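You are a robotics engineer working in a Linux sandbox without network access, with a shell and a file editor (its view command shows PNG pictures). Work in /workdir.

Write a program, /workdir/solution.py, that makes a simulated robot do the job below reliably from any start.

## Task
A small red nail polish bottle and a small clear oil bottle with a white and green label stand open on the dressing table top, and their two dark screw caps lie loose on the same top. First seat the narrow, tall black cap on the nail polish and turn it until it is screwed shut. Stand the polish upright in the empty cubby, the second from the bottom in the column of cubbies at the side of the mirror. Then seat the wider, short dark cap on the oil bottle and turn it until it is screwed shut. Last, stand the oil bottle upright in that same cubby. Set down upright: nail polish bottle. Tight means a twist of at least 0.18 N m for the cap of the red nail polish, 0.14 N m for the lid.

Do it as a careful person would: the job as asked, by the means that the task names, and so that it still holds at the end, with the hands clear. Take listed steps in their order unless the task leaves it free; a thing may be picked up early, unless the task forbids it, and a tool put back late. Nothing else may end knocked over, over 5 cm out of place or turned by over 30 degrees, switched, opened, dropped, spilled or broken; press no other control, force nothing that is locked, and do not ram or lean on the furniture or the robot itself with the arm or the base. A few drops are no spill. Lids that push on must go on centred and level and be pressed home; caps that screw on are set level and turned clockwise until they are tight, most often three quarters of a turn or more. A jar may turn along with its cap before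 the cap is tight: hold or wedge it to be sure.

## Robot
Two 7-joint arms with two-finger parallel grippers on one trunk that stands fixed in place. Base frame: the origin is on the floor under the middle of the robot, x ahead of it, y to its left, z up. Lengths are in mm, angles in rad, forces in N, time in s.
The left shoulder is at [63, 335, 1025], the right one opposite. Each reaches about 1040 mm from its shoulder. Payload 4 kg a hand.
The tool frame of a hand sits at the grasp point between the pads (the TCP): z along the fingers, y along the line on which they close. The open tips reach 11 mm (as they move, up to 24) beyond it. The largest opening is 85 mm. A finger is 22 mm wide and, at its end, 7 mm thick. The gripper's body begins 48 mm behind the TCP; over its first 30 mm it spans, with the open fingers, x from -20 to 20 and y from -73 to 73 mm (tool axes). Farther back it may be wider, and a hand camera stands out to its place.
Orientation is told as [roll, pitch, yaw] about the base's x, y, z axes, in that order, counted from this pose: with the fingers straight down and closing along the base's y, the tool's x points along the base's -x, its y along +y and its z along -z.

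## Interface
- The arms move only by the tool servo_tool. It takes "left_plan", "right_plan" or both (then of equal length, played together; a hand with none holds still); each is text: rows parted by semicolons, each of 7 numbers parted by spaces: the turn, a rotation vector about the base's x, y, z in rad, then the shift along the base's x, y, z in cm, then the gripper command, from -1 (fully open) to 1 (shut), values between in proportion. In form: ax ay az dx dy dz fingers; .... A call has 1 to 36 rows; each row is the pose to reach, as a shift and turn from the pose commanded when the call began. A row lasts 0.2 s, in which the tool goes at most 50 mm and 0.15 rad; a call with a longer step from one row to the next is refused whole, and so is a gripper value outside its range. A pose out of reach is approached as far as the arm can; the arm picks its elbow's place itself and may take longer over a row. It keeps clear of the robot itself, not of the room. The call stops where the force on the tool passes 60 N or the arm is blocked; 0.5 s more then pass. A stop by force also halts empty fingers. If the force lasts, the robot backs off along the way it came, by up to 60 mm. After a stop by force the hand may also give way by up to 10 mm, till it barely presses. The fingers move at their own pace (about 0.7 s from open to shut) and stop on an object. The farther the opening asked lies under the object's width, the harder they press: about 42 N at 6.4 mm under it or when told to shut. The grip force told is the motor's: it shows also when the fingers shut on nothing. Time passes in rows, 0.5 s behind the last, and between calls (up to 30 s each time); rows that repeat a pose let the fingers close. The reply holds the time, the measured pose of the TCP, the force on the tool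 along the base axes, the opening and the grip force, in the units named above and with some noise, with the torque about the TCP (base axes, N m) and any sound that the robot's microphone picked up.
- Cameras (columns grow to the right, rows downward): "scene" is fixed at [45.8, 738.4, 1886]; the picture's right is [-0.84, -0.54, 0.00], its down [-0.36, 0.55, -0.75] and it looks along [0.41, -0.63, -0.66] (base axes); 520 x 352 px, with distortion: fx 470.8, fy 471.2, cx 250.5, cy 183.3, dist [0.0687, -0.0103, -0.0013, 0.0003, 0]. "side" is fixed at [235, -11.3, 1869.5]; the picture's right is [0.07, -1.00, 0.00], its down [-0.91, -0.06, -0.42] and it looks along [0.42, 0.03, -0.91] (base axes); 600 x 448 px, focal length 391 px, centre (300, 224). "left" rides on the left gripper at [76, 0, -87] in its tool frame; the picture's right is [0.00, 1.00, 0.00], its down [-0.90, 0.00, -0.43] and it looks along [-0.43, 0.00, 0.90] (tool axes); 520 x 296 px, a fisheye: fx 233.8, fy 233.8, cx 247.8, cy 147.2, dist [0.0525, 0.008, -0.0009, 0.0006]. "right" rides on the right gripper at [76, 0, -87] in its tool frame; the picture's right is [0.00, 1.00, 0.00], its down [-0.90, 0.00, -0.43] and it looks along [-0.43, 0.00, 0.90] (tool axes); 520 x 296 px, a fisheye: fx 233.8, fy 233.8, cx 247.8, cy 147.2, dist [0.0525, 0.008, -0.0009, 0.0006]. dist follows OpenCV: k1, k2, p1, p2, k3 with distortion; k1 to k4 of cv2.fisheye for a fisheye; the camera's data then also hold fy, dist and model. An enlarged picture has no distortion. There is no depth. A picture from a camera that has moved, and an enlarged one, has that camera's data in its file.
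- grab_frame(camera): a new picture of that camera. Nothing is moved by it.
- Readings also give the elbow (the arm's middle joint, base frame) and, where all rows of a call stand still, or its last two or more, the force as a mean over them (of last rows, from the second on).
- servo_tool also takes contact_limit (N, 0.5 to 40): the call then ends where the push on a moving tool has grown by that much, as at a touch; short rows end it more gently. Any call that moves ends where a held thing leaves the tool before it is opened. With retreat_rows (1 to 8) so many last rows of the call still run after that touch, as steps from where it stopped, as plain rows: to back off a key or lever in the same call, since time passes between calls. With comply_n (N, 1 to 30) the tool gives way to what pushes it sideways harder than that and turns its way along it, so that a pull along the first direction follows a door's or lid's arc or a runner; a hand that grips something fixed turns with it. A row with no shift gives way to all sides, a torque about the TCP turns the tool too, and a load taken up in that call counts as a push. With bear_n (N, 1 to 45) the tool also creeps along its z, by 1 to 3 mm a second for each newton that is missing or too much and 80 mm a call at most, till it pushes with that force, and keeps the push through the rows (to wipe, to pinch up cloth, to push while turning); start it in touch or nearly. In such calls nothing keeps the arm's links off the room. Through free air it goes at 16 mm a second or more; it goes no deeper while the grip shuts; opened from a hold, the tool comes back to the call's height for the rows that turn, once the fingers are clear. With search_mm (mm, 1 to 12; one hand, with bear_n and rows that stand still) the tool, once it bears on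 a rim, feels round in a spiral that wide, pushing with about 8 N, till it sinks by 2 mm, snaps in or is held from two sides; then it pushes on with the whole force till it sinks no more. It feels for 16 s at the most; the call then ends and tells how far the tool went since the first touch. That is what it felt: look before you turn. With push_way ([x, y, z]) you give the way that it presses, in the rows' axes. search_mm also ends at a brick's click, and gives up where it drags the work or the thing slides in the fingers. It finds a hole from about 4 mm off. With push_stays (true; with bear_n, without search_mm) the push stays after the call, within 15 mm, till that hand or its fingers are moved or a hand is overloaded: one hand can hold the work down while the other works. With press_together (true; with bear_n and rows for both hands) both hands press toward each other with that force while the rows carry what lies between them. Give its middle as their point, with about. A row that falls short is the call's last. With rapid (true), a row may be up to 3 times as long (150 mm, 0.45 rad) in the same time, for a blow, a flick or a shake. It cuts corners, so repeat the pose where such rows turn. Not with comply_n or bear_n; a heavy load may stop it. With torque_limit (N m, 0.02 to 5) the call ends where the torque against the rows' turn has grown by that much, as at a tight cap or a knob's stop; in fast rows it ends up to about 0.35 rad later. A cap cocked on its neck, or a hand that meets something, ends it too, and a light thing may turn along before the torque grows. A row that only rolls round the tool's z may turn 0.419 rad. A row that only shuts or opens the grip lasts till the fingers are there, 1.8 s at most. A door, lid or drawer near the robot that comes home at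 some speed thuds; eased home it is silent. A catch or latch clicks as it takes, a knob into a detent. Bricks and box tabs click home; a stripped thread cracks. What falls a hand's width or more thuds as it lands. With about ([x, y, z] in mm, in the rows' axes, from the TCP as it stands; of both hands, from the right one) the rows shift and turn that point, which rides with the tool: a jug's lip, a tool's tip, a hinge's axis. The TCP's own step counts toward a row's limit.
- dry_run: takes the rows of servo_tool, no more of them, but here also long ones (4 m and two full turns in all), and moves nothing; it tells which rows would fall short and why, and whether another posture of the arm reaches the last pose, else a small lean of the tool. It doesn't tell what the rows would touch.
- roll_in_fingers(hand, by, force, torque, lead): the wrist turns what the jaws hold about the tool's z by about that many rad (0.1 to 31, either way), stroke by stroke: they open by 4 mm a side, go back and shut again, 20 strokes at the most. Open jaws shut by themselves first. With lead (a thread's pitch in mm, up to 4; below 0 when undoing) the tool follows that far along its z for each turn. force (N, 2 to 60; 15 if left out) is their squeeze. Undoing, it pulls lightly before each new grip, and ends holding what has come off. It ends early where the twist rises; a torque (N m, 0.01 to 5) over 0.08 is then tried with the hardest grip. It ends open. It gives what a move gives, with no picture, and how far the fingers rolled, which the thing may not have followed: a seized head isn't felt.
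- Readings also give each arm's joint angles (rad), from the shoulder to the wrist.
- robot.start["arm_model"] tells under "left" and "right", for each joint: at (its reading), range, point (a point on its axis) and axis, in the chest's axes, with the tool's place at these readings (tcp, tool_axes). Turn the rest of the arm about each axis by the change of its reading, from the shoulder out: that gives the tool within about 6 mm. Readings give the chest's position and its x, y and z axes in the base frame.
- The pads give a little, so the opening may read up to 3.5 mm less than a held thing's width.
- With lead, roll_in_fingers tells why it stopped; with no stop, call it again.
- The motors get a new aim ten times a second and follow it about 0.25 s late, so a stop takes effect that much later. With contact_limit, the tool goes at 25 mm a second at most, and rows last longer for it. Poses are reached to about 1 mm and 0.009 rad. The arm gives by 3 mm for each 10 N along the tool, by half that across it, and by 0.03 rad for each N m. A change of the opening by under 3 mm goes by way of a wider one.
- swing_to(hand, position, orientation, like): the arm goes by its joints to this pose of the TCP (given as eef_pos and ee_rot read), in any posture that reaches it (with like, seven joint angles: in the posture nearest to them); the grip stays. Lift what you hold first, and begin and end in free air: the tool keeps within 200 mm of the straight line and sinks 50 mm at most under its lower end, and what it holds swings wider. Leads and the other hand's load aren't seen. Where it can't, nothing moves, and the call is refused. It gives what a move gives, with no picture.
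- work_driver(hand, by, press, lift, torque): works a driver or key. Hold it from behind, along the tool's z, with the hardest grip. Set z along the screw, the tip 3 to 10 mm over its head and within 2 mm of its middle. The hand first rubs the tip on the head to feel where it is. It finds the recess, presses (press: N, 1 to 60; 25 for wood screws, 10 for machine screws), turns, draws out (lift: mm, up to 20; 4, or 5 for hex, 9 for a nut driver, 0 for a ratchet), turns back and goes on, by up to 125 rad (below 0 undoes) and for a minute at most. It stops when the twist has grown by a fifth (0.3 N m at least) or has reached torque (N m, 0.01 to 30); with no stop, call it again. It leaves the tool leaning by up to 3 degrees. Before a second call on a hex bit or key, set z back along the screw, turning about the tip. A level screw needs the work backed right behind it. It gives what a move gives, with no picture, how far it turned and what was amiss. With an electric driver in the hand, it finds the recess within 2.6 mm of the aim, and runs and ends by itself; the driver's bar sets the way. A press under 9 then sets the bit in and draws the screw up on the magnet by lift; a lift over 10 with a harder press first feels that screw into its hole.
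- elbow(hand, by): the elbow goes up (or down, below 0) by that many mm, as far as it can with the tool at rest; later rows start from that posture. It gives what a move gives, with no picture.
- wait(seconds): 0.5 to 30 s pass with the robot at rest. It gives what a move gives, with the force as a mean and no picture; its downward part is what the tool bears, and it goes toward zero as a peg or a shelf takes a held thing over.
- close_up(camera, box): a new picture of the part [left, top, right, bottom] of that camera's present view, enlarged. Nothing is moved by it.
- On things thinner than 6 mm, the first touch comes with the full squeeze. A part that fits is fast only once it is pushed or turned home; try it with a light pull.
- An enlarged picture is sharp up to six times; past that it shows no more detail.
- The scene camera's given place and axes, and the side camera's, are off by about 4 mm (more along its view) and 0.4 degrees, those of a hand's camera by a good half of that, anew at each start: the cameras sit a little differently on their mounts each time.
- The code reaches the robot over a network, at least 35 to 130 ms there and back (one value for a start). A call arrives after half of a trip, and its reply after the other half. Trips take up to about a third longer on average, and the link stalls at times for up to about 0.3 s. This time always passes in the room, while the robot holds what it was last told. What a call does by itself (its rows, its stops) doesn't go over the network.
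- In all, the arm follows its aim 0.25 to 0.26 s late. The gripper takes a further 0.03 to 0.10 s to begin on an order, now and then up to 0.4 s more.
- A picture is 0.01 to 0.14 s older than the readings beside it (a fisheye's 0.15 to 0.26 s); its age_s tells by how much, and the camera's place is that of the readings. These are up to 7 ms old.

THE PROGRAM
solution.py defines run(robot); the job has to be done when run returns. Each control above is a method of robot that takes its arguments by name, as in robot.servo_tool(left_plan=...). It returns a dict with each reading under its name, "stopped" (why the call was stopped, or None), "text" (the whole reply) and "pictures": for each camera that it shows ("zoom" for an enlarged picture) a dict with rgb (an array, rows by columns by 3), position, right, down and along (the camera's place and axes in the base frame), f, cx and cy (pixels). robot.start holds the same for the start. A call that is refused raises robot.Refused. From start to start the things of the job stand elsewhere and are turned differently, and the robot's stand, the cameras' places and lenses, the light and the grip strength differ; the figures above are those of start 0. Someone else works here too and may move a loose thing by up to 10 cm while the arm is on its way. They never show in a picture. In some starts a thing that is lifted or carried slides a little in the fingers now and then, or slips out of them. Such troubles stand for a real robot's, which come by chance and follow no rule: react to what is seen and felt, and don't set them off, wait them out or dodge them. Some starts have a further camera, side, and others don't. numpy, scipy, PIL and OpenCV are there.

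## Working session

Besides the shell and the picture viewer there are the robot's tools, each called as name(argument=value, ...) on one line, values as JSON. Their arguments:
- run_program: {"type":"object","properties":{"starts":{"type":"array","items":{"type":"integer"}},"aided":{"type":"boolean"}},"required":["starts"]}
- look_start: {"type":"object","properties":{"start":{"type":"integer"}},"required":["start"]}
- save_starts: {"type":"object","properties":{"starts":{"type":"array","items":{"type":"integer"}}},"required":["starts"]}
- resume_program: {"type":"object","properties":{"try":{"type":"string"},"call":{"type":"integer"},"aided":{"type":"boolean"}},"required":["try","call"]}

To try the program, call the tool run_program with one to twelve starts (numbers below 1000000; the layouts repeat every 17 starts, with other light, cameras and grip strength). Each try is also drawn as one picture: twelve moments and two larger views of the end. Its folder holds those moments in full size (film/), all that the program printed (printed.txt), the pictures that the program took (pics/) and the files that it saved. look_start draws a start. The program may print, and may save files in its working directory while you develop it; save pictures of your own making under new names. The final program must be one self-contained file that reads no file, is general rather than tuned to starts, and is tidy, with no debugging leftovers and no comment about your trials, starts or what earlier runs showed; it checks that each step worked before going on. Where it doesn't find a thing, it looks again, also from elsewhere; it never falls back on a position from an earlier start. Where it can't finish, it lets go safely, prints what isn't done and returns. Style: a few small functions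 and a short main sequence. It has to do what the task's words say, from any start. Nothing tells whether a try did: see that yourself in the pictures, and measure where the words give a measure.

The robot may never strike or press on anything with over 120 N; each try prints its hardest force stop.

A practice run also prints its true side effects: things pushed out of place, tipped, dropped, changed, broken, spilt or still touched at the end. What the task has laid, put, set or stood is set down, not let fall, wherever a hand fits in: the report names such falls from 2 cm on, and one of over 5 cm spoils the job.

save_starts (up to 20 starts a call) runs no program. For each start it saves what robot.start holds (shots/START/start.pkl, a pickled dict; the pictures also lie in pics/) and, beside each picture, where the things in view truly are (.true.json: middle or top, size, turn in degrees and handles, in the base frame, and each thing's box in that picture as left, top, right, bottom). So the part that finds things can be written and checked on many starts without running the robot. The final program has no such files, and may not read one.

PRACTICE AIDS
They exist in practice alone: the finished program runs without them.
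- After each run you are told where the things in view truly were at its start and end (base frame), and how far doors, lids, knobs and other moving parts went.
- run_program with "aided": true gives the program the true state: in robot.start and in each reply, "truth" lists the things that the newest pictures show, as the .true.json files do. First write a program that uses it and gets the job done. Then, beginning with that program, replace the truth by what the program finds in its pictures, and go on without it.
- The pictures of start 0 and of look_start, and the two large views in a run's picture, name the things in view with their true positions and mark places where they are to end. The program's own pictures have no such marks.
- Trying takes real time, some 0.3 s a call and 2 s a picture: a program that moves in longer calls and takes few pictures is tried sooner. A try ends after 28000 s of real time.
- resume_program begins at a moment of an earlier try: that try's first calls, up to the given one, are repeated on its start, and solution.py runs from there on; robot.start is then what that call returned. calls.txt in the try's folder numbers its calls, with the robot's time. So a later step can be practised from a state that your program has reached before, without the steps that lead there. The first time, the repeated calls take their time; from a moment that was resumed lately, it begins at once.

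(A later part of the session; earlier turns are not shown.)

```bash
cd /workdir && cat src/b_vision2.py src/c_robot.py
```

```text
# ---------------------------------------------------------------- finding the things

def outline(thing, lean):
    """Points on the outline and top rim of a thing seen along x, 'lean' mm ahead for each mm down."""
    rings = thing.surface(0.7, 72)
    points, flat = rings.reshape(-1, 3), np.array([[1, 0], [0, 1], [lean, 0]])
    outside = (cdist(points @ flat, (rings[:, 0] * UP) @ flat) - rings[:, 0, 0]).min(1)
    points = np.vstack([points[np.argsort(-outside)[:(outside > -0.05).sum()]], rings[-1]])
    cells = np.round(points @ flat / [np.hypot(1, lean), 1] / (thing.height + thing.width) * 30)
    return points[np.unique(cells, axis=0, return_index=True)[1]]


def match(pic, thing, feet, blur):
    """For each foot: how well the thing would fit the picture there, and how much of it is in view."""
    rays = feet + UP * thing.height / 2 - pic["position"]
    scale = pic["f"] / np.median(np.linalg.norm(rays, axis=1))
    points = outline(thing, np.median(np.hypot(*rays.T[:2]) / np.maximum(-rays[:, 2], 10)))
    ahead = unit(rays * [1, 1, 0])
    frames = np.stack([ahead, np.cross(UP, ahead), UP + 0 * ahead], 1)
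    pixels = project(pic, feet[:, None] + points @ frames)
    dx, dy = np.moveaxis(unit(project(pic, feet[:, None] + points @ turn_z(1).T @ frames) - pixels + 1e-9), -1, 0)
    colour = log_colour(pic["rgb"])
    edges, inside = sample(edge_field(colour @ TINTS, blur * scale, 0.05 / (blur * scale)), pixels)
    tint, outward = cv2.GaussianBlur(colour @ np.float32(thing.tint), (0, 0), scale), np.dstack([-dy, dx]) * 2.5 * scale
    contrast = np.clip(sample(tint, pixels - outward)[0] - sample(tint, pixels + outward)[0], -1, 1)
    fit = 0.8 * (edges[..., 0] * (dy * dy - dx * dx) - edges[..., 1] * 2 * dx * dy) + 0.2 * contrast
    return np.array([(fit * inside).mean(1), inside.mean(1)])


def fit_thing(pic, thing, reach):
    """The foot, within 'reach' of where it was, at which the thing fits the picture best, and how well."""
    foot = thing.foot
    for half, step, blur in ((reach, 2.0, 1.1), (3, 0.2, 0.45)):
        y, x = np.mgrid[-half:half + step:step, -half:half + step:step]
        feet = foot + np.column_stack([x.ravel(), y.ravel(), 0 * x.ravel()])
        fits = match(pic, thing, feet, blur)[0]
        foot = feet[fits.argmax()]
    return fits.max(), foot


def table_grid(step):
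    y, x = np.mgrid[RIGHT + 8:LEFT - 8:step, FRONT + 8:HUTCH + 15:step]
    return np.dstack([x, y, 0 * x + TOP])


def table_fits(pics, thing, grid):
    """How well the thing fits all over the table, in the pictures of one viewpoint."""
    sums = np.zeros((2,) + grid.shape[:2])
    for pic in pics:
        inside = sample(pic["rgb"], project(pic, grid))[1]
        if inside.any():
            sums[:, inside] += match(pic, thing, grid[inside], 1.4)
    return cv2.dilate(sums[0] / np.maximum(sums[1], 1), np.ones((3, 3))) * 0.9 + sums[0] / np.maximum(sums[1], 1) * 0.1


def find_clutter(pics, things):
    """Points over the table that look like neither wood nor one of the things in any picture."""
    levels = np.array([table_grid(8.0) + UP * height for height in (10, 22, 34, 46)])
    cells, seen, bare = np.concatenate(levels), False, False
    for pic in pics:
        def onto_table(points, camera=pic["position"]):
            return camera + (points - camera) * (camera[2] - TOP) / (camera[2] - points[..., 2:])

        pixels, behind = project(pic, cells), onto_table(cells)
        tints, inside = sample(log_colour(cv2.blur(pic["rgb"], (3, 3))) @ TINTS, pixels)
        around = sample(log_colour(cv2.medianBlur(pic["rgb"], 91)) @ TINTS, pixels)[0]
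        inside &= (behind[..., 0] > FRONT + 8) & (behind[..., 1] > RIGHT + 8) & (behind[..., 1] < LEFT - 8)
        wood = tints[inside & (behind[..., 0] < HUTCH - 50)]
        if len(wood) < 500:
            continue
        off = tints - np.median(wood, axis=0)
        own = onto_table(np.vstack([thing.foot + thing.points for thing in things if thing.foot is not None] + [-UP]))
        seen = seen | inside & (KDTree(own).query(behind)[0] > 11)
        bare = bare | inside & ((np.maximum(off, tints - around)[..., 0] < 0.5)
                                & (abs(off[..., 1]) < 0.35) & (abs(off[..., 2]) < 0.45))
    return levels[np.logical_and.accumulate((seen & ~bare).reshape(levels.shape[:3]))]


# ---------------------------------------------------------------- the robot

class Rig:
    """The robot and what it knows of the table, in the dresser's frame."""

    def __init__(self, robot, things):
        self.robot, self.reading, self.things = robot, dict(robot.start), things
        self.axes, self.origin = np.eye(3), np.zeros(3)
        self.arms = [Arm(self, "left"), Arm(self, "right")]
        self.clutter, self.overview = NOTHING, []
        self.random = np.random.default_rng(0)

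    def call(self, control, **arguments):
        try:
            self.reading.update(getattr(self.robot, control)(**arguments))
        except self.robot.Refused as why:
            raise Failed(f"{control} was refused: {why}") from why
        return self.reading

    def from_base(self, point):
        return (np.asarray(point) - self.origin) @ self.axes

    def reframe(self, pose, pics):
        """Move the frame to a pose (x, y, degrees) within it, and tell the things and pictures in it."""
        origin, axes = np.append(pose[:2], 0), turn_z(pose[2])
        self.origin, self.axes = self.origin + self.axes @ origin, self.axes @ axes
        for thing in self.things:
            if thing.foot is not None:
                thing.foot = (thing.foot - origin) @ axes
        for pic in pics:
            pic.update(seen_from(pic, origin, axes))

    def other(self, arm):
        return self.arms[arm is self.arms[0]]


class Arm:
    def __init__(self, rig, name):
        self.rig, self.name = rig, name
        side = 1 if name == "right" else -1
        self.signs = np.array([side, 1, -side, 1, -side, 1, -side])
        self.shoulder = np.add(rig.reading["chest position"], rig.reading["arm_model"][name]["point"][1])
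        self.opening, self.grip, self.trail = 85.0, None, []
        self.camera = seen_from(rig.reading["pictures"][name], self.point, self.axes)

    def read(self, what):
        return np.array(self.rig.reading[f"{self.name}_{what}"])

    @property
    def point(self):
        return self.rig.from_base(self.read("eef_pos"))

    @property
    def axes(self):
        return self.rig.axes.T @ Rot.from_euler("xyz", self.read("ee_rot")).as_matrix() @ FINGERS_DOWN

    def links(self, postures):
        """Shoulder, elbow, wrist, tool point and tool axes for rows of joint angles."""
        angles = np.atleast_2d(postures) * self.signs
        upper = Rot.from_matrix(self.rig.axes.T) * Rot.from_euler("ZYZ", angles[:, :3])
        fore = upper * Rot.from_euler("YZ", angles[:, 3:5])
        hand = fore * Rot.from_euler("YZ", angles[:, 5:] + [0, np.pi])
        shoulder = self.rig.from_base(self.shoulder) + 0 * angles[:, :3]
        elbow = shoulder + upper.apply(UP * UPPER_ARM)
        wrist = elbow + fore.apply(UP * FOREARM)
        return shoulder, elbow, wrist, wrist + hand.apply(UP * HAND), hand.as_matrix()

    def postures(self, points, axes, bend):
        """Joint angles, elbow up and wrist bent up (-1) or down (1), or None if out of reach."""
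        axes = self.rig.axes @ axes
        wrist = points @ self.rig.axes.T + self.rig.origin - HAND * axes[:, :, 2] - self.shoulder
        cosine = ((wrist ** 2).sum(1) - UPPER_ARM ** 2 - FOREARM ** 2) / (2 * UPPER_ARM * FOREARM)
        if abs(cosine).max() > 1:
            return None
        elbow, swivel = np.arccos(cosine), np.arctan2(wrist[:, 1], wrist[:, 0])
        lean = (np.arctan2(np.hypot(wrist[:, 0], wrist[:, 1]), wrist[:, 2])
                - np.arctan2(FOREARM * np.sin(elbow), UPPER_ARM + FOREARM * cosine))
        fore = Rot.from_euler("ZY", np.column_stack([swivel, lean + elbow]))
        hand = (fore.inv() * Rot.from_matrix(axes * [-1, -1, 1])).as_euler("ZYZ")
        if bend < 0:
            hand = hand * [1, -1, 1] - np.copysign(np.pi, hand) * [1, 0, 1]
        return np.column_stack([swivel, lean, 0 * lean, elbow, hand]) * self.signs

    def play(self, rows, **options):
        """Run rows of (turn, shift) from the present pose; True if the call was stopped."""
        to_base = self.rig.axes
        plan = ";".join(" ".join(f"{v:.4f}" for v in (*to_base @ turn, *to_base @ shift / 10,
                                                      1 - self.opening / 42.5)) for turn, shift in rows)
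        return bool(self.rig.call("servo_tool", **{f"{self.name}_plan": plan}, **options)["stopped"])

    def slide(self, shift, turn=np.zeros(3), step=25.0, **options):
        """Shift and turn the tool evenly; True if the call was stopped."""
        count = int(min(35, 1 + max(np.linalg.norm(shift) / step, np.linalg.norm(turn) / 0.12)))
        return self.play([(turn * t, shift * t) for t in np.arange(1, count + 1) / count], **options)

    def move(self, point, axes=None, **options):
        """Go straight to a pose."""
        turn = Rot.from_matrix((self.axes if axes is None else axes) @ self.axes.T).as_rotvec()
        if self.slide(point - self.point, turn, **options):
            raise Failed(f"the {self.name} hand was stopped: {self.rig.reading['stopped']}")
        if np.linalg.norm(self.point - point) > 5:
            raise Failed(f"the {self.name} hand did not get there")

    def fingers(self, opening):
        self.opening = opening
        self.play([(np.zeros(3), np.zeros(3))] * 2)

    def swing(self, posture):
        *_, point, axes = self.links(posture)
        angles = Rot.from_matrix(self.rig.axes @ axes[0] @ FINGERS_DOWN).as_euler("xyz")
        reply = self.rig.call("swing_to", hand=self.name, orientation=angles.tolist(), like=posture.tolist(),
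                              position=(self.rig.axes @ point[0] + self.rig.origin).tolist())
        if reply["stopped"]:
            raise Failed(f"the {self.name} arm was stopped: {reply['stopped']}")

    def picture(self):
        pic = self.rig.call("grab_frame", camera=self.name)["pictures"][self.name]
        return seen_from(pic, self.rig.origin, self.rig.axes)

    def close_up(self, target, reach):
        """An enlarged picture of what lies within 'reach' of the target."""
        local = (target - self.point) @ self.axes
        rows, columns = self.camera["rgb"].shape[:2]
        half = np.clip(self.camera["f"] * np.arctan(reach / np.linalg.norm(local - self.camera["position"])),
                       30, rows / 2)
        middle = np.clip(project(self.camera, local), half, [columns - half, rows - half])
        box = [int(v) for v in (*middle - half, *middle + half)]
        pic = self.rig.call("close_up", camera=self.name, box=box)["pictures"]["zoom"]
        return seen_from(pic, self.rig.origin, self.rig.axes)
```

```bash
cd /workdir && cat src/d_plan.py
```

```text
# ---------------------------------------------------------------- room to move

def finger_reach(opening):
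    """How far the fingertips stand beyond the tool point."""
    return np.sqrt(57 ** 2 - (opening / 2 - 5) ** 2) - 33.5


def hand_boxes(opening):
    """Boxes round the fingers, the camera and the housings, in the tool's frame."""
    tip, inner = finger_reach(opening), opening / 2
    finger = [[(-11, inner, tip - 40), (11, inner + 13, tip)],
              [(-14, inner, tip - 55), (14, inner + 33, tip - 39)],
              [(-18, 0, -92), (18, 65 + opening / 8, tip - 68)]]
    return np.sort(finger + [np.multiply(box, [1, -1, 1]) for box in finger]
                   + [[(-54, -18, -124), (-31, 18, -86)], [(63, -14, -118), (89, 14, -86)],
                      [(89, -14, -118), (100, 14, -98)], [(37, -48, -170), (82, 48, -142)]], axis=1)


@functools.cache
def hand_points(opening):
    return np.concatenate([list(itertools.product(*(np.linspace(a, b, 2 + int(abs(b - a) / 30))
                                                    for a, b in zip(*box)))) for box in hand_boxes(opening)])


def arm_balls(links):
    """Middles and radii of balls that fill the arm, in each of its postures."""
    shoulder, elbow, wrist, point, axes = links
    balls = np.concatenate([np.linspace(shoulder, elbow, 9), np.linspace(elbow, wrist, 7),
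                            np.linspace(wrist, point - 135 * axes[:, :, 2], 7)])
    return balls.reshape(-1, 3), np.repeat([60, 55, 42], np.multiply([9, 7, 7], len(point)))


def box_gaps(points, boxes):
    """Distance of each point from the nearest box."""
    beyond = np.maximum(np.maximum(boxes[:, 0, :, None] - points.T, points.T - boxes[:, 1, :, None]), 0)
    return np.sqrt(np.square(beyond).sum(1).min(0))


def obstacles(arm, other, ignore):
    """Middles and radii of balls for the other arm in its posture, the trunk and all that is on the table."""
    rig = arm.rig
    links = rig.other(arm).links(other)
    balls, radii = arm_balls(links)
    trunk = rig.from_base(np.linspace([0, 0, 700], [0, 0, 1800], 30))
    points = np.vstack([links[3] + hand_points(40) @ links[4][0].T, rig.clutter]
                       + [thing.foot + thing.points for thing in rig.things
                          if thing is not ignore and thing.foot is not None])
    return np.vstack([balls, trunk, points]), np.concatenate([radii, [40] * len(trunk), [1] * len(points)])


def slack(arm, postures, opening, other, ignore=None, load=NOTHING, spare=0.0):
    """1 where the arm has ample room all along the postures, down to 0 where it has none."""
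    if postures is None:
        return 0.0
    *_, point, axes = links = arm.links(postures)
    hand, load = (np.concatenate(point[:, None] + points @ axes.swapaxes(1, 2))
                  for points in (hand_points(round(opening)), load))
    balls, radii = arm_balls(links)
    balls, radii = np.vstack([balls, load]), np.append(radii, np.zeros(len(load)))
    if min(box_gaps(hand, FURNITURE).min(), (box_gaps(balls, FURNITURE) - radii).min()) < 1.5 + spare:
        return 0.0
    middles, sizes = obstacles(arm, other, ignore)
    gap = ((cdist(balls, middles) - sizes).min(1) - radii).min()
    step, near = np.nonzero(cdist(point - 70 * axes[:, :, 2], middles) - sizes < 170 + spare)
    local = np.einsum("ni,nij->nj", middles[near] - point[step], axes[step])
    gap = (box_gaps(local, hand_boxes(opening)) - sizes[near]).min(initial=gap)
    return float(np.clip((gap - spare - 1) / 10, 0, 1))


def ease(postures):
    """1 where the joints keep well off their stops and the wrist is well bent, down to 0."""
    margin = min((postures - JOINT_LOW).min(), (JOINT_HIGH - postures).min(), abs(postures[:, 5]).min() - 0.15)
    return min((margin - 0.07) / 0.1, 1.0)


def along(arm, poses, bend):
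    """Postures along straight moves through the poses, or None if the joints can't follow."""
    points, axes = [], []
    for (p, a), (q, b) in zip(poses, poses[1:] or poses):
        turn = cv2.Rodrigues(b @ a.T)[0].ravel()
        steps = np.linspace(0, 1, 2 + int(max(np.linalg.norm(q - p) / 16, np.linalg.norm(turn) / 0.2)))
        points += [p + (q - p) * step for step in steps]
        axes += [cv2.Rodrigues(turn * step)[0] @ a for step in steps]
    postures = arm.postures(np.array(points), np.array(axes), bend)
    if postures is None or ease(postures) <= 0 or abs(np.diff(postures, axis=0)).max() > 0.5:
        return None
    return postures


def best(options):
    """Of (slack, option) pairs, the first with ample room, else the one with the most."""
    winner = (0.0, None)
    for option in options:
        if option[0] > winner[0]:
            winner = option
        if winner[0] >= 1:
            break
    return winner


def routes(arm, goal):
    """Free ways by the joints to a posture: the straight one first, then ever wider detours."""
    start, other = arm.read("joint angles"), arm.rig.other(arm).read("joint angles")

    def free(a, b):
        postures = np.linspace(a, b, 3 + int(abs(b - a).max() / 0.07))[1:]
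        return (arm.links(postures)[3][:, 2].min() > TOP + 70
                and slack(arm, postures, arm.opening, other, spare=15) > 0)

    if free(start, goal):
        yield [start, goal]
    for spread in np.linspace(0.1, 0.8, 300):
        detour = (arm.rig.random.normal(size=(2, 7)) * [1, 0.7, 0, 1, 1, 1, 0.5] - [0, 1, 0, 0, 0, 0, 0]) * spread
        first, second = np.clip([start, goal] + detour, JOINT_LOW + 0.1, JOINT_HIGH - 0.1)
        if free(start, first) and free(second, goal) and free(first, second):
            yield [start, first, second, goal]


def travel(arm, goal):
    """Swing the empty hand to a posture, in hops short enough to keep to the checked way."""
    for attempt in range(4):
        if all(abs(a - b).max() < limit for a, b, limit
               in zip(arm.links(goal), arm.links(arm.read("joint angles")), (1, 30, 15, 15, 0.05))):
            return
        route = next(itertools.islice(routes(arm, goal), attempt, None), [])
        with contextlib.suppress(Failed):
            for a, b in zip(route, route[1:]):
                for posture in np.linspace(a, b, 2 + int(abs(b - a)[:6].max() / 0.9))[1:]:
                    arm.swing(posture)
            if route:
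                return
    raise Failed(f"the {arm.name} arm found no free way")


def viewpoint(arm, targets, earlier):
    """A posture from which the hand's camera sees the targets well, away from earlier places."""
    postures = arm.rig.random.uniform([-1.2, -0.5, 0, 0.5, -1.3, 0.3, -2.8], [1.2, 1, 0, 2.3, 1.3, 1.9, 2.8], (20000, 7))
    *_, point, axes = arm.links(postures)
    camera = point + axes @ arm.camera["position"]
    u, v = np.moveaxis(project(arm.camera, (targets - point[:, None]) @ axes), -1, 0)
    rays = camera[:, None] - targets
    seen = (abs(u - arm.camera["cx"]) < 220) & (v > 15) & (v < FINGER_ROW) & (abs(unit(rays)[..., 2] - 0.73) < 0.23)
    cost = (np.linalg.norm(rays, axis=2).mean(1) / 200 - 8 * seen.mean(1)
            + 0.15 * np.linalg.norm(postures - arm.read("joint angles"), axis=1)
            + 2 * np.exp(-cdist(camera, earlier) / 200).sum(1) + 99 * (point[:, 2] < TOP + 180))
    other = arm.rig.other(arm).read("joint angles")
    for posture in postures[np.argsort(cost)[:300]]:
        if slack(arm, posture, arm.opening, other, spare=40):
            return posture
    raise Failed(f"no place for the {arm.name} hand to look from")


# ---------------------------------------------------------------- choosing grips

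def hand_axes(heading, dip):
    """Tool axes for fingers that point along a heading, 'dip' degrees down, the camera on top."""
    cos, sin = np.cos(np.radians(dip)), np.sin(np.radians(dip))
    return turn_z(heading) @ [[sin, 0, cos], [0, -1, 0], [cos, 0, -sin]]


def way_out(point, axes, thing):
    """Tool points from a grip backward: just clear of the thing, then in free air."""
    short = point - axes[:, 2] * (thing.width / 2 + 42)
    return short, short - 45 * axes[:, 2] * [1, 1, 0] + UP * (70 if point[2] < SHELF else 15)


@dataclass
class Grip:
    """A way to take a thing that stands at 'foot'."""
    arm: Arm
    thing: Thing
    foot: np.ndarray
    heading: float
    dip: float
    bend: int

    @property
    def opening(self):
        return self.thing.width + 16

    @property
    def axes(self):
        return hand_axes(self.heading, self.dip)

    @property
    def point(self):
        dip = np.radians(self.dip)
        height = max(self.thing.grip_height, 4 + PAD_DEPTH * np.sin(dip) + 11 * np.cos(dip))
        return self.foot + UP * height - self.axes[:, 2] * (finger_reach(self.thing.width) - PAD_DEPTH)

    @property
    def poses(self):
        """The tool's way in; from above, it first turns through a stroke."""
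        short, free = way_out(self.point, self.axes, self.thing)
        turns = (STROKE / 2, -STROKE / 2) if self.dip == 90 else (0,)
        return [(free, turn_z(turn) @ self.axes) for turn in turns] + [(short, self.axes), (self.point, self.axes)]

    def postures(self):
        return along(self.arm, self.poses, self.bend)

    @property
    def strain(self):
        """How far the joints are from the middle of their ranges."""
        return np.square(self.postures[-1] - [0, 0, 0, 1.4, 0, self.bend, 0]) @ [0, 0, 0, 2, 0.3, 1, 0.2]

    def slack(self, other=PARKED):
        if self.postures is None or not slack(self.arm, self.postures[:1], self.opening, other, spare=16):
            return 0.0
        return min(ease(self.postures), slack(self.arm, self.postures, self.opening, other, ignore=self.thing))


def grips(arms, thing, foot, dips, other=PARKED):
    """The possible grips as (slack, grip), those that suit the joints best first."""
    found = [Grip(arm, thing, foot, heading, dip, bend) for arm in arms for dip in dips for bend in (-1, 1)
             for heading in (range(-180, 180, 15) if dip == 90 else range(-75, 121, 15))]
    for grip in sorted((grip for grip in found if grip.postures is not None), key=lambda grip: grip.strain):
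        if room := grip.slack(other):
            yield room, grip


def carry_way(grip, point, axes, other=PARKED):
    """(slack, poses) of the lowest good way to bring the gripped thing to just over a tool pose."""
    thing, start = grip.thing, grip.point
    load = (thing.points + grip.foot - start) @ grip.axes

    def option(lift):
        if point[2] > SHELF:
            before = point + UP * 20 - 120 * unit(axes[:, 2] * [1, 1, 0])
            way = [(start + UP * lift, grip.axes), (before, axes), (point + UP * 20, axes)]
        else:
            height = max(start[2], point[2]) + lift
            way = [(np.append(start[:2], height), grip.axes), (np.append(point[:2], height), axes)]
        postures = along(grip.arm, [(start + UP * 5, grip.axes)] + way, grip.bend)
        return slack(grip.arm, postures, thing.width, other, thing, load), way

    return best(map(option, (15, 50, 100, 160)))


def plan_carry(rig, thing, places):
    """A grip, a way and a last grip that bring a thing to one of the places."""
    def options():
        takes = list(grips(rig.arms, thing, thing.foot, (25, 40, 60)))
        for place in places:
            puts = list(grips(rig.arms, thing, place, {take.dip for _, take in takes}))
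            pairs = [(min(a, b), take, put) for a, take in takes for b, put in puts
                     if (take.arm, take.dip, take.bend) == (put.arm, put.dip, put.bend)]
            pairs.sort(key=lambda pair: (-pair[0], abs(pair[1].heading - pair[2].heading) > 45))
            for room, take, put in pairs[:12]:
                way_room, way = carry_way(take, put.point, put.axes)
                yield min(room, way_room), (take, way, put)

    room, plan = best(options())
    if not room:
        raise Failed(f"no way to carry the {thing.name}")
    return plan


def free_places(rig, thing, places):
    """Those of the places where the thing would stand well clear of all else, the nearest first."""
    taken = np.vstack([t.foot for t in rig.things if t is not thing and t.foot is not None] + [rig.clutter])
    return sorted((np.array(place, float) for place in places if cdist([place], taken).min() > 55),
                  key=lambda place: np.linalg.norm(place - thing.foot))


def turning_grips(hold, cap):
    """(slack, grip) for the other hand on the cap as it sits on the held bottle, a whole stroke long."""
    arm, bottle, holder = hold.arm.rig.other(hold.arm), hold.thing, hold.postures[-1]
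    for offset in (0, 30, -30, 60, -60, 90, -90):
        grip = Grip(arm, cap, hold.foot + UP * (bottle.height - bottle.neck), hold.heading + offset, 90, 1)
        (free, first), (_, last), *_ = grip.poses
        postures = along(arm, [(free, last), (free, first), (grip.point, first), (grip.point, last)], 1)
        room = slack(arm, postures, cap.width + 10, holder, ignore=bottle)
        if room and grip.postures is not None and slack(arm, grip.postures[:1], grip.opening, holder, spare=16):
            yield min(2.5 * room, ease(postures)), grip  # the hands know each other's place well


def plan_fetch(hold, turn, foot):
    """(slack, grip) for taking the cap from above at 'foot' and bringing it over the held bottle."""
    holder, mouth = hold.postures[-1], turn.point + UP * hold.thing.neck
    return best((min(room, 2.5 * carry_way(take, mouth, turn.poses[0][1], holder)[0]), take)
                for room, take in grips([turn.arm], turn.thing, foot, [90], holder) if take.bend == 1)


def places_to_fetch_from(hold, turn):
    """Free places for the cap, out of the holding hand's way, that the turning hand reaches."""
    for place in free_places(hold.arm.rig, turn.thing, table_grid(40).reshape(-1, 3) + [32, 32, 0]):
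        aside = cdist([place], np.linspace(hold.foot, hold.foot - 250 * hold.axes[:, 2])).min()
        if aside > 90 and plan_fetch(hold, turn, place)[0] >= 1:
            yield place


def plan_workplace(rig, bottle, cap):
    """Grips for holding the bottle, level and so at the table's edge, and for turning the cap."""
    edge = ([(FRONT + 50, y, TOP) for y in np.arange(RIGHT + 50, LEFT - 50, 35)]
            + [(x, RIGHT + 50, TOP) for x in np.arange(FRONT + 85, HUTCH - 120, 35)])
    here = [bottle.foot] if min(bottle.foot[0] - FRONT, bottle.foot[1] - RIGHT) > 20 else []
    takes = [grip for _, grip in grips(rig.arms, cap, cap.foot, [90]) if grip.bend == 1]

    def options(holders, cap_stays):
        for place in here + free_places(rig, bottle, edge):
            for room, hold in grips(holders, bottle, place, [10]):
                turn_room, turn = best(turning_grips(hold, cap))
                if turn_room and cap_stays:
                    room = min(room, best((take.slack(hold.postures[-1]), take)
                                          for take in takes if take.arm is turn.arm)[0])
                yield min(room, turn_room) * (2 if place is bottle.foot else 1), (hold, turn)

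    room, plan = best(options([arm for arm in rig.arms if any(take.arm is not arm for take in takes)], True))
    if room < 0.7:
        room, plan = best(options(rig.arms, False))
    if not room:
        raise Failed(f"no place where both hands reach the {bottle.name}")
    return plan
```

```bash
cd /workdir && cat src/e_work.py; cat dev/debug.py; cat dev/build.sh
```

```text
# ---------------------------------------------------------------- looking

def find_dresser(rig):
    """Set the dresser's frame from the pictures; the hands turn and look again if it is not clear."""
    pics = [rig.reading["pictures"][name] for name in ("left", "right", "scene")]
    for turn in (0.7, -1.4, 0.0):
        fit, pose = fit_dresser(pics, rough_dresser_pose(pics))
        if fit > 0.27:
            rig.overview = [dict(pic) for pic in pics]
            rig.reframe(pose, rig.overview)
            return
        for arm in rig.arms:
            arm.slide(UP * 30, UP * turn)
            pics.append(arm.picture())
    raise Failed("the dresser was not found")


def look(arm, thing, reach):
    """Where the thing stands, from a close-up of the place where it was."""
    arm.rig.call("wait", seconds=0.5)  # a picture is older than its readings, so the hand must be at rest
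    pic = arm.close_up(thing.foot + UP * thing.height / 2, reach + thing.height / 2 + 15)
    fit, foot = fit_thing(pic, thing, reach)
    DEBUG.look(arm, thing, pic, fit, foot)
    if fit < thing.least_fit:
        raise Failed(f"the {thing.name} is not where it was expected")
    return foot


def view_table(arm, earlier):
    """Close-ups of the whole top from a new viewpoint."""
    park(arm.rig.other(arm))
    travel(arm, viewpoint(arm, table_grid(140).reshape(-1, 3)[:12], earlier))
    return [arm.close_up(np.array([(FRONT + HUTCH) / 2, y, TOP + 15]), 200)
            for y in np.linspace(RIGHT + 130, LEFT - 160, 3)]


def confirm(arm, thing, fits, grid):
    """Look closely at the likeliest places for the thing; its foot stays None if it is at none."""
    for other in arm.rig.things:
        if other is not thing and other.foot is not None:
            fits[np.linalg.norm(grid - other.foot, axis=2) < (thing.width + other.width) / 2 - 4] = 0
    for _ in range(3):
        thing.foot = grid.reshape(-1, 3)[fits.argmax()]
        with contextlib.suppress(Failed):
            thing.foot = look(arm, thing, 8)
            return
        fits[np.linalg.norm(grid - thing.foot, axis=2) < 20] = 0
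    thing.foot = None


def survey(rig):
    """Find the things on the table and what else lies there, from as many viewpoints as it takes."""
    wanted = [thing for thing in rig.things if thing.foot is None or thing.foot[2] < SHELF]
    for thing in wanted:
        thing.foot = None
    views, grid = [], table_grid(3.0)
    for arm in rig.arms * 3:
        views.append(view_table(arm, [pics[0]["position"] for pics in views] or NOTHING))
        if len(views) == 2:
            pics = sum(views, rig.overview)
            rig.reframe(fit_dresser(pics, np.zeros(3), (5.0, 2.0, 1.0))[1], pics)
        for thing in wanted:
            if len(views) > 1 and thing.foot is None:
                confirm(arm, thing, sum(table_fits(pics, thing, grid) for pics in views), grid)
        if all(thing.foot is not None for thing in wanted):
            break
    rig.clutter = find_clutter(sum(views, []), wanted)


# ---------------------------------------------------------------- handling

def park(arm):
    travel(arm, PARKED)


def enter(grip, thing):
    """Bring the open hand to where a grip begins, and measure where the thing stands."""
    arm = grip.arm
    if arm.rig.other(arm).grip is None:
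        park(arm.rig.other(arm))
    arm.fingers(grip.opening)
    travel(arm, grip.postures[0])
    thing.foot = look(arm, thing, 16)
    if grip.dip == 90:  # a second look with the hand turned cancels the camera's own offset
        first = arm.axes
        arm.move(*grip.poses[1])
        offset = np.linalg.solve((arm.axes - first)[:2, :2], (look(arm, thing, 6) - thing.foot)[:2])
        DEBUG.say('offset', offset)
        if np.linalg.norm(offset) > 7:
            raise Failed(f"the {thing.name} has moved")
        thing.foot = thing.foot - np.append(first[:2, :2] @ offset, 0)


def grasp(grip):
    """Take the thing with full force, after a last look at it."""
    arm, thing = grip.arm, grip.thing
    enter(grip, thing)
    grip.foot, arm.grip = thing.foot, grip
    arm.move(*grip.poses[-2])
    seen = look(arm, thing, 8)
    if np.linalg.norm(seen - thing.foot) > 6:
        raise Failed(f"the {thing.name} has moved")
    if grip.dip < 90:
        grip.foot = seen
    arm.move(grip.point, grip.axes, step=10, contact_limit=6)
    arm.fingers(0)
    check_grip(arm)
    thing.foot = grip.foot - arm.axes[:, 1] * ((grip.foot - arm.point) @ arm.axes[:, 1]) * [1, 1, 0]


def holds(arm):
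    return arm.opening == 0 and -6 < arm.read("gripper_width") - arm.grip.thing.width < 2.5


def check_grip(arm):
    if not holds(arm):
        raise Failed(f"the {arm.name} hand does not hold the {arm.grip.thing.name}")


def follow(arm, way):
    """Carry the held thing through the poses, noting the way back."""
    for point, axes in way:
        arm.trail.append((arm.point, arm.axes))
        arm.move(point, axes)
        check_grip(arm)


def touch_down(arm, height):
    """Lower the held thing until it bears on something, which is expected at this height of the tool."""
    while arm.point[2] > height - 7:
        before = arm.point[2]
        stopped = arm.slide(-UP * min(24, before - height + 8), step=0.7, contact_limit=2)
        check_grip(arm)
        DEBUG.say('touch', stopped, arm.point[2] - height)
        if stopped and (arm.point[2] < height + 2 or before - arm.point[2] < 1.5):
            return
    raise Failed(f"the {arm.grip.thing.name} met nothing to stand on")


def release(arm):
    """Open the hand and draw it back the way such a grip comes in."""
    grip, arm.grip, arm.trail = arm.grip, None, []
    arm.fingers(grip.opening)
    for point in way_out(arm.point, arm.axes, grip.thing):
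        arm.slide(point - arm.point, step=15)


def let_go(rig):
    """Put back what a hand still carries, and free both hands, the upper one first."""
    for arm in sorted((arm for arm in rig.arms if arm.grip), key=lambda arm: -arm.grip.dip):
        with contextlib.suppress(Failed):
            if holds(arm) and arm.trail:
                (point, axes), *rest = arm.trail
                follow(arm, [*rest[::-1], (point + UP * 15, axes)])
                touch_down(arm, point[2])
        release(arm)


def carry(rig, thing, places):
    """Set the thing down on one of the places, and see that it stands there."""
    take, way, put = plan_carry(rig, thing, places)
    DEBUG.say('carry', thing.name, take, put)
    grasp(take)
    follow(take.arm, carry_way(take, put.point, put.axes)[1] or way)
    touch_down(take.arm, put.point[2])
    thing.foot = put.foot
    release(take.arm)
    thing.foot = look(take.arm, thing, 10)


# ---------------------------------------------------------------- screwing a cap on

def arrange(rig, bottle, cap):
    """Bring bottle and cap to where one hand can hold the bottle and the other can fetch and turn the cap."""
    for _ in range(5):
        hold, turn = plan_workplace(rig, bottle, cap)
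        if hold.foot is not bottle.foot:
            carry(rig, bottle, [hold.foot])
        elif take := plan_fetch(hold, turn, cap.foot)[1]:
            return hold, turn, take
        else:
            carry(rig, cap, places_to_fetch_from(hold, turn))
    raise Failed(f"the {bottle.name} and its cap could not be brought within reach")


def seat(arm, over_mouth):
    """Lower the cap on the neck and feel round till it has sunk over it; over_mouth() is the tool's place."""
    rim = over_mouth()[2]
    for radius in (2.5, 3.5, 5.0):
        arm.move(over_mouth() + UP * (rim - over_mouth()[2] + 9), step=10)
        touch_down(arm, rim - 4)
        rim = max(rim, arm.point[2])
        if arm.point[2] > rim - 3.2:
            arm.play([(np.zeros(3), np.zeros(3))] * 3, bear_n=3, search_mm=radius)
            check_grip(arm)
        DEBUG.say('seat', radius, arm.point - over_mouth(), rim - over_mouth()[2], arm.rig.reading['stopped'])
        if arm.point[2] < rim - 3.2:
            arm.trail = []
            return
    raise Failed("the cap did not sink over the neck")


def felt_twist(arm):
    """The clockwise twist that the hand puts on the cap, as a mean over some readings."""
    return np.mean([arm.rig.call("wait", seconds=0.5)[f"{arm.name}_wrist_torque"][2] for _ in range(6)])


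def regrip(turn, point):
    """Open a little, turn back to the start of a stroke, and take the cap again."""
    arm = turn.arm
    arm.fingers(turn.thing.width + 10)
    arm.move(point, turn.poses[0][1])
    arm.fingers(0)
    check_grip(arm)


def tighten(turn, on_cap, twist):
    """Turn the seated cap clockwise till it takes well over the twist; on_cap() is the tool's place."""
    arm, felt = turn.arm, []
    for _ in range(8):
        stopped = arm.slide(np.zeros(3), -UP * np.radians(STROKE), bear_n=3, torque_limit=0.08)
        DEBUG.say('stroke', stopped, arm.point - on_cap(), arm.read('wrist_torque'), arm.read('gripper_width'))
        regrip(turn, on_cap())
        if stopped:
            break
    for _ in range(3):
        for _ in range(10):
            arm.slide(np.zeros(3), -UP * np.clip(1.6 * twist - max(felt[-1:] or [0]), 0.06, 0.15))
            felt.append(felt_twist(arm))
            DEBUG.say('twist', felt[-1], arm.read('ft_force'), arm.read('grasp_force'))
            if felt[-1] > 1.4 * twist:
                return
        if np.mean(sorted(felt)[-3:]) > 1.15 * twist:
            return
        regrip(turn, on_cap())
    raise Failed(f"the {turn.thing.name} took only {max(felt):.2f} N m")


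def screw_shut(rig, bottle, cap, twist):
    hold, turn, take = arrange(rig, bottle, cap)
    DEBUG.say('plan', hold, turn, take)
    holder, arm = hold.arm, turn.arm
    grasp(hold)
    turn.foot = bottle.foot + UP * (bottle.height - bottle.neck)
    enter(turn, bottle)
    foot_in_holder = (bottle.foot - holder.point) @ holder.axes
    DEBUG.say('in holder', foot_in_holder)
    grasp(take)
    cap_in_hand = (cap.foot - arm.point) @ arm.axes
    DEBUG.say('in hand', cap_in_hand)
    axes = turn.poses[0][1]

    def foot():
        return holder.point + holder.axes @ foot_in_holder

    def over_mouth():
        return foot() + UP * bottle.height - axes @ cap_in_hand

    follow(arm, carry_way(take, over_mouth(), axes, holder.read("joint angles"))[1])
    seat(arm, over_mouth)
    tighten(turn, lambda: np.append(foot()[:2], turn.point[2] + 1), twist)
    bottle.wear(cap)
    rig.things.remove(cap)
    let_go(rig)


def shelve(rig, bottle):
    """Stand the bottle in the cubby: the first one to a side, the second as far from it as is easy."""
    taken = [thing.foot[1] for thing in rig.things if thing.foot is not None and thing.foot[2] == SHELF]
    sides = np.sign(taken[0]) * np.array([-25, -15, -35, -45]) if taken else (45, 35, -45, -35)
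    carry(rig, bottle, [np.array([HUTCH + depth, y, SHELF]) for depth in (42, 32) for y in sides])


# ---------------------------------------------------------------- the job

def attempt(rig, step, *things):
    """Do a step; if it goes wrong, let go, look afresh and try again."""
    for _ in range(6):
        try:
            if any(thing.foot is None for thing in things if isinstance(thing, Thing)):
                survey(rig)
            if missing := [thing.name for thing in things if isinstance(thing, Thing) and thing.foot is None]:
                raise Failed(f"the {missing[0]} was not found")
            return step(rig, *things)
        except Failed as why:
            print(f"Trying again: {why}.")
            DEBUG.failed(rig)
            let_go(rig)
            things[0].foot = None
    raise Failed("it failed again and again")


def run(robot):
    polish, tall_cap, oil, short_cap = things = make_things()
    rig = Rig(robot, things)
    steps = {"screw the nail polish shut": (screw_shut, polish, tall_cap, 0.18),
             "stand the nail polish in the cubby": (shelve, polish),
             "screw the oil bottle shut": (screw_shut, oil, short_cap, 0.14),
             "stand the oil bottle in the cubby": (shelve, oil)}
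    try:
        find_dresser(rig)
        for name in list(steps):
            attempt(rig, *steps[name])
            DEBUG.say('done', name)
            del steps[name]
    except Failed as why:
        print(f"Not done: {'; '.join(steps)} ({why}).")
    DEBUG.end(rig)


class DEBUG:
    import time
    rig = None; t0 = time.time(); n = 0; log = open('log.txt', 'w', buffering=1); looks = []
    @staticmethod
    def f(v):
        if isinstance(v, Grip): return f'<{v.arm.name} {v.foot.round()[:2]} h{v.heading} d{v.dip} b{v.bend}>'
        if isinstance(v, np.ndarray): return str(np.round(v, 2).tolist())
        if isinstance(v, float): return '%.3f' % v
        return str(v)[:260]
    @staticmethod
    def say(*a):
        print('#%d %.0fs r%.0f' % (DEBUG.n, DEBUG.rig.reading['time_s'], DEBUG.time.time() - DEBUG.t0), *map(DEBUG.f, a), file=DEBUG.log)
    @staticmethod
    def look(arm, thing, pic, fit, foot):
        import pickle
        names = {'nail polish': 'nail polish bottle', 'tall cap': 'cap of the red nail polish', 'oil bottle': 'oil dropper bottle', 'short cap': 'lid'}
        T = [(arm.rig.from_base(t['centre']), t.get('tilt')) for t in arm.rig.reading.get('truth', []) if t['name'] == names[thing.name] and t['centre'][2] < 1250]
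        k = len(DEBUG.looks); DEBUG.looks.append(k)
        DEBUG.say('look%d' % k, arm.name, thing.name, fit, foot, 'moved', (foot - thing.foot)[:2], *(('err', (foot - T[0][0])[:2], T[0][0][2], T[0][1]) if T else ()))
        pickle.dump((pic, thing.name, thing.profile, thing.foot, foot, fit, T), open('look%02d.pkl' % k, 'wb'))
    @staticmethod
    def failed(rig):
        import sys, traceback
        e = sys.exc_info(); DEBUG.say('FAILED', e[1], [f.name for f in traceback.extract_tb(e[2])][1:])
    @staticmethod
    def end(rig):
        DEBUG.say('end')


_call = Rig.call
def _logged(self, control, **k):
    DEBUG.rig = self; r = _call(self, control, **k); DEBUG.n += 1
    if r.get('stopped') and control in ('servo_tool', 'swing_to') and 'contact_limit' not in k: DEBUG.say('   stopped:', r['stopped'])
    if control == 'servo_tool':
        for a in self.arms:
            if a.name + '_plan' in k:
                q = a.read('joint angles'); P = [a.postures(a.point[None], a.axes[None], b) for b in (1, -1)]
                if P[0] is not None:
                    d = np.linalg.norm(a.links(P[0])[1][0] - a.links(q)[1][0])
                    if d > 60: DEBUG.say('   elbow off', a.name, d, q)
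    return r
Rig.call = _logged
#!/bin/bash
# build.sh [extra files]: concatenates the sources into solution.py
cd /workdir; cat src/*.py "$@" > solution.py; python3 -c "import ast;ast.parse(open('/workdir/solution.py').read())"; wc -l solution.py
```

```bash
cd /workdir && ls runs && ls runs/016_start13 | head -30 && cat runs/016_start13/log.txt | cut -c1-220
```

```text
002_start0
003_start7
004_start7
005_start11
006_start11
007_start11
008_start11
009_start11
010_start11
012_start1
012_start8
013_start0
013_start10
013_start11
013_start12
013_start13
013_start2
013_start3
013_start4
013_start5
013_start6
013_start7
013_start9
014_start14
014_start15
014_start16
014_start17
014_start18
014_start21
014_start23
014_start24
014_start27
014_start42
014_start59
014_start76
015_start13
016_start13
calls.txt
film
film.png
log.txt
look00.pkl
look01.pkl
look02.pkl
look03.pkl
look04.pkl
look05.pkl
look06.pkl
look07.pkl
look08.pkl
look09.pkl
look10.pkl
look11.pkl
look12.pkl
look13.pkl
look14.pkl
look15.pkl
look16.pkl
look17.pkl
look18.pkl
look19.pkl
look20.pkl
look21.pkl
look22.pkl
look23.pkl
look24.pkl
look25.pkl
#15 33s r28 look0 right nail polish 0.833 [-211.0, 127.2, 750.0] moved [0.0, 0.2] err [1.45, 1.04] 769.000 0
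#17 35s r31 look1 right tall cap 0.819 [-297.6, 246.8, 750.0] moved [-2.6, 2.8]
#19 38s r34 look2 right oil bottle 0.664 [-306.8, -62.4, 750.0] moved [0.2, -0.4] err [1.04, -1.86] 790.000 0
#21 40s r37 look3 right short cap 0.646 [-288.0, 3.6, 750.0] moved [-2.0, -0.4] err [1.69, -1.49] 759.000 0
#21 40s r38 carry nail polish <right [-211.  127.] h90 d25 b-1> <right [-319.  142.] h60 d25 b-1>
#26 50s r45 look4 right nail polish 0.861 [-213.6, 126.8, 750.0] moved [-2.6, -0.4] err [-1.15, 0.64] 769.000 0
#29 53s r47 look5 right nail polish 0.781 [-212.8, 128.4, 750.0] moved [0.8, 1.6] err [-0.35, 2.24] 769.000 0
#33 60s r54    elbow off right 98.136 [1.22, 1.03, 0.43, 1.85, -0.73, -0.68, -0.1]
#34 68s r60    elbow off right 97.158 [1.21, 1.09, 0.41, 1.83, -0.72, -0.71, -0.13]
#34 68s r60 touch False 26.968
#35 76s r67    elbow off right 96.884 [1.21, 1.14, 0.39, 1.81, -0.72, -0.74, -0.15]
#35 76s r67 touch False 1.968
#36 78s r70    elbow off right 96.498 [1.2, 1.15, 0.39, 1.81, -0.72, -0.74, -0.15]
#36 78s r70 touch True -1.432
#37 79s r72    elbow off right 96.895 [1.2, 1.15, 0.39, 1.81, -0.72, -0.74, -0.16]
#38 81s r73    elbow off right 93.080 [1.28, 1.08, 0.38, 1.96, -0.76, -0.81, -0.17]
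#39 82s r74    elbow off right 89.987 [1.38, 0.87, 0.42, 2.09, -0.83, -0.76, -0.07]
#41 84s r75 look6 right nail polish 0.777 [-319.6, 140.4, 750.0] moved [-0.6, -1.6] err [-0.48, 0.03] 769.000 0
#41 84s r76 plan <right [-320.  140.] h30 d10 b-1> <left [-320.  140.] h30 d90 b1> <left [-298.  247.] h30 d90 b1>
#42 85s r77    elbow off right 90.050 [1.38, 0.88, 0.42, 2.09, -0.83, -0.76, -0.07]
#45 89s r80 look7 right nail polish 0.799 [-318.8, 140.0, 750.0] moved [0.8, -0.4] err [0.32, -0.37] 769.000 0
#48 92s r83 look8 right nail polish 0.803 [-318.0, 140.8, 750.0] moved [0.8, 0.8] err [1.12, 0.43] 769.000 0
#55 103s r95 look9 left nail polish 0.611 [-318.13, 142.86, 750.0] moved [0.6, 0.8] err [2.39, 1.07] 770.000 1
#58 108s r102 look10 left nail polish 0.603 [-319.13, 140.06, 750.0] moved [-1.0, -2.8] err [1.39, -1.73] 770.000 1
#58 108s r102 offset [1.37, 1.61]
#58 108s r102 in holder [-16.67, -0.58, 14.53]
#62 114s r109 look11 left tall cap 0.689 [-295.6, 247.2, 750.0] moved [2.0, 0.4] err [2.26, 1.62] 764.000 0
#65 119s r115 look12 left tall cap 0.684 [-296.2, 243.8, 750.0] moved [-0.6, -3.4] err [1.66, -1.78] 764.000 0
#65 119s r115 offset [1.87, 1.58]
#68 122s r119 look13 left tall cap 0.737 [-294.81, 245.4, 750.0] moved [2.8, -0.4] err [3.05, -0.17] 764.000 0
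#70 126s r124 in hand [-0.26, -0.0, 33.3]
#74 134s r135 touch True 4.110
#75 135s r137 touch True 4.110
#76 145s r152    stopped: stopped in row 3 (left hand): it sank and bears again, or is held from two sides; the commanded pose is now the measured one
#76 145s r152 seat 2.500 [-0.08, 0.17, -4.58] 0.023 stopped in row 3 (left hand): it sank and bears again, or is held from two sides; the commanded pose is now the measured one
#77 149s r159 stroke False [0.74, -0.6, 1.53] [-0.18, 0.04, 0.02] 17.2
#81 159s r173 stroke False [1.15, -1.02, -2.37] [-0.09, 0.09, 0.01] 17.3
#85 168s r188    stopped: stopped in row 12 (left hand): the torque grew by the amount asked; the commanded pose is now the measured one
#85 168s r188 stroke True [0.71, -0.63, -0.97] [-0.01, 0.03, -0.11] 17.5
#95 181s r204 twist 0.227 [1.1, 1.5, 0.1] 39.1
#102 188s r215 twist 0.263 [-1.6, 0.6, 0.2] 38.6
#108 197s r224 done screw the nail polish shut
#108 197s r225 carry nail polish <right [-320.  142.] h60 d25 b-1> <right [-27.  45.] h30 d25 b-1>
#114 207s r235 look14 right nail polish 0.717 [-322.05, 144.17, 750.0] moved [-2.0, 2.2] err [0.59, 1.65] 769.000 0
#117 210s r237 look15 right nail polish 0.738 [-320.85, 145.97, 750.0] moved [1.2, 1.8] err [1.79, 3.45] 769.000 0
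#121 217s r244    stopped: stopped in row 7 (right hand): the held thing left the tool; the commanded pose is now the measured one
#121 217s r244 FAILED the right hand was stopped: stopped in row 7 (right hand): the held thing left the tool; the commanded pose is now the measured one ['shelve', 'carry', 'follow', 'move']
#138 254s r280 look16 right nail polish 0.265 [-263.4, 171.6, 750.0] moved [1.6, -0.4] err [-1.81, -1.46] 762.000 97
#140 255s r282 look17 right nail polish 0.340 [-63.8, 294.4, 750.0] moved [3.2, -9.6] err [197.79, 121.34] 762.000 97
#142 256s r283 look18 right nail polish 0.272 [-66.2, 240.2, 750.0] moved [0.8, -0.8] err [195.39, 67.14] 762.000 97
#144 259s r287 look19 right oil bottle 0.597 [-309.2, -57.0, 750.0] moved [0.8, -1.0] err [-0.21, 0.6] 790.000 0
#146 262s r291 look20 right short cap 0.685 [-290.2, 9.6, 750.0] moved [1.8, -0.4]
#153 272s r302 look21 left nail polish 0.335 [-260.2, 166.2, 750.0] moved [4.8, -2.8] err [1.39, -6.86] 762.000 97
#155 274s r304 look22 left nail polish 0.379 [-52.6, 318.6, 750.0] moved [8.4, 5.6] err [208.99, 145.54] 762.000 97
#157 275s r306 look23 left nail polish 0.320 [-58.0, 406.8, 750.0] moved [3.0, 3.8] err [203.59, 233.74] 762.000 97
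#165 289s r319 look24 right nail polish 0.463 [-267.2, 163.2, 750.0] moved [-2.2, -2.8] err [-5.61, -9.86] 762.000 97
#165 289s r319 carry nail polish <right [-267.  163.] h60 d25 b-1> <right [-27.  45.] h30 d25 b-1>
#170 298s r326 look25 right nail polish 0.553 [-265.8, 167.0, 750.0] moved [1.4, 3.8] err [-4.21, -6.06] 762.000 97
#173 300s r328 look26 right nail polish 0.539 [-265.2, 168.0, 750.0] moved [0.6, 1.0] err [-3.61, -5.06] 762.000 97
#179 320s r347 touch True -0.332
#184 325s r351 look27 right nail polish 0.564 [-26.4, 46.2, 1078.0] moved [0.6, 1.2] err [-4.41, -1.56] 1090.000 97
#184 325s r351 done stand the nail polish in the cubby
#184 325s r352 plan <right [-309.  -57.] h0 d10 b-1> <left [-309.  -57.] h0 d90 b1> <left [-290.   10.] h30 d90 b1>
#189 332s r358 look28 right oil bottle 0.629 [-311.0, -57.6, 750.0] moved [-1.8, -0.6] err [-2.01, -0.0] 790.000 0
#192 335s r361 look29 right oil bottle 0.607 [-310.0, -57.6, 750.0] moved [1.0, 0.0] err [-1.01, -0.0] 790.000 0
#199 346s r372 look30 left oil bottle 0.549 [-307.0, -57.81, 750.0] moved [3.0, 0.8] err [2.7, 0.48] 790.000 0
#202 351s r378 look31 left oil bottle 0.577 [-308.8, -60.01, 750.0] moved [-1.8, -2.2] err [0.9, -1.72] 790.000 0
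#202 351s r378 offset [1.55, 1.27]
#202 351s r378 in holder [-25.75, -0.37, 17.63]
#206 359s r388 look32 left short cap 0.705 [-288.2, 10.0, 750.0] moved [2.0, 0.4] err [2.3, 2.06] 759.000 0
#209 364s r394 look33 left short cap 0.713 [-288.4, 6.4, 750.0] moved [-0.2, -3.6] err [2.1, -1.54] 759.000 0
#209 364s r394 offset [2.13, 1.4]
#212 367s r398 look34 left short cap 0.768 [-287.5, 8.3, 750.0] moved [2.6, 0.0] err [3.0, 0.36] 759.000 0
#214 371s r402 in hand [0.31, 0.0, 26.5]
#218 384s r419 touch True -7.199
#218 384s r419 seat 2.500 [-0.06, -0.49, -11.2] -0.003 stopped in row 29 (left hand): the force on the tool changed by as much as was asked; the commanded pose now lies on the row's line, as far along as the tool got
#219 387s r425    elbow off left 87.310 [0.47, 0.83, -0.49, 1.38, 0.42, 1.04, 0.52]
#219 387s r425 stroke False [-0.55, -0.31, 0.21] [0.01, 0.17, 0.01] 23.5
#220 388s r427    elbow off left 87.255 [0.47, 0.83, -0.49, 1.38, 0.42, 1.04, 0.52]
#223 396s r440    elbow off left 84.396 [0.47, 0.83, -0.48, 1.38, 0.4, 1.03, 0.53]
#223 396s r440 stroke False [0.49, -0.93, -0.79] [0.06, 0.08, -0.01] 23.3
#224 398s r442    elbow off left 84.754 [0.47, 0.83, -0.48, 1.38, 0.4, 1.03, 0.53]
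#227 406s r455    stopped: stopped in row 13 (left hand): the torque grew by the amount asked; the commanded pose is now the measured one
#227 406s r455    elbow off left 66.715 [0.53, 0.81, -0.38, 1.38, 0.32, 1.01, 0.25]
#227 406s r455 stroke True [1.27, -1.08, -1.99] [0.04, -0.02, -0.07] 23.8
#228 407s r456    elbow off left 66.144 [0.53, 0.81, -0.38, 1.38, 0.32, 1.01, 0.25]
#237 419s r472 twist 0.165 [0.3, 0.2, 0.0] 38.8
#244 426s r481 twist 0.213 [0.2, -0.4, 0.7] 38.3
#250 434s r491 done screw the oil bottle shut
#250 434s r492 carry oil bottle <left [-309.  -58.] h-60 d25 b-1> <left [-27. -35.] h-15 d25 b-1>
#265 487s r539 look35 left oil bottle 0.637 [-308.8, -59.81, 750.0] moved [0.2, -1.8] err [0.89, -2.93] 790.000 0
#268 490s r543 look36 left oil bottle 0.654 [-308.8, -60.21, 750.0] moved [0.0, -0.4] err [0.89, -3.33] 790.000 0
#274 507s r562 touch True 0.947
#279 512s r567 look37 left oil bottle 0.680 [-31.0, -36.0, 1078.0] moved [-4.0, -1.0] err [3.32, -1.88] 1118.000 0
#279 512s r567 done stand the oil bottle in the cubby
#279 512s r567 end
```

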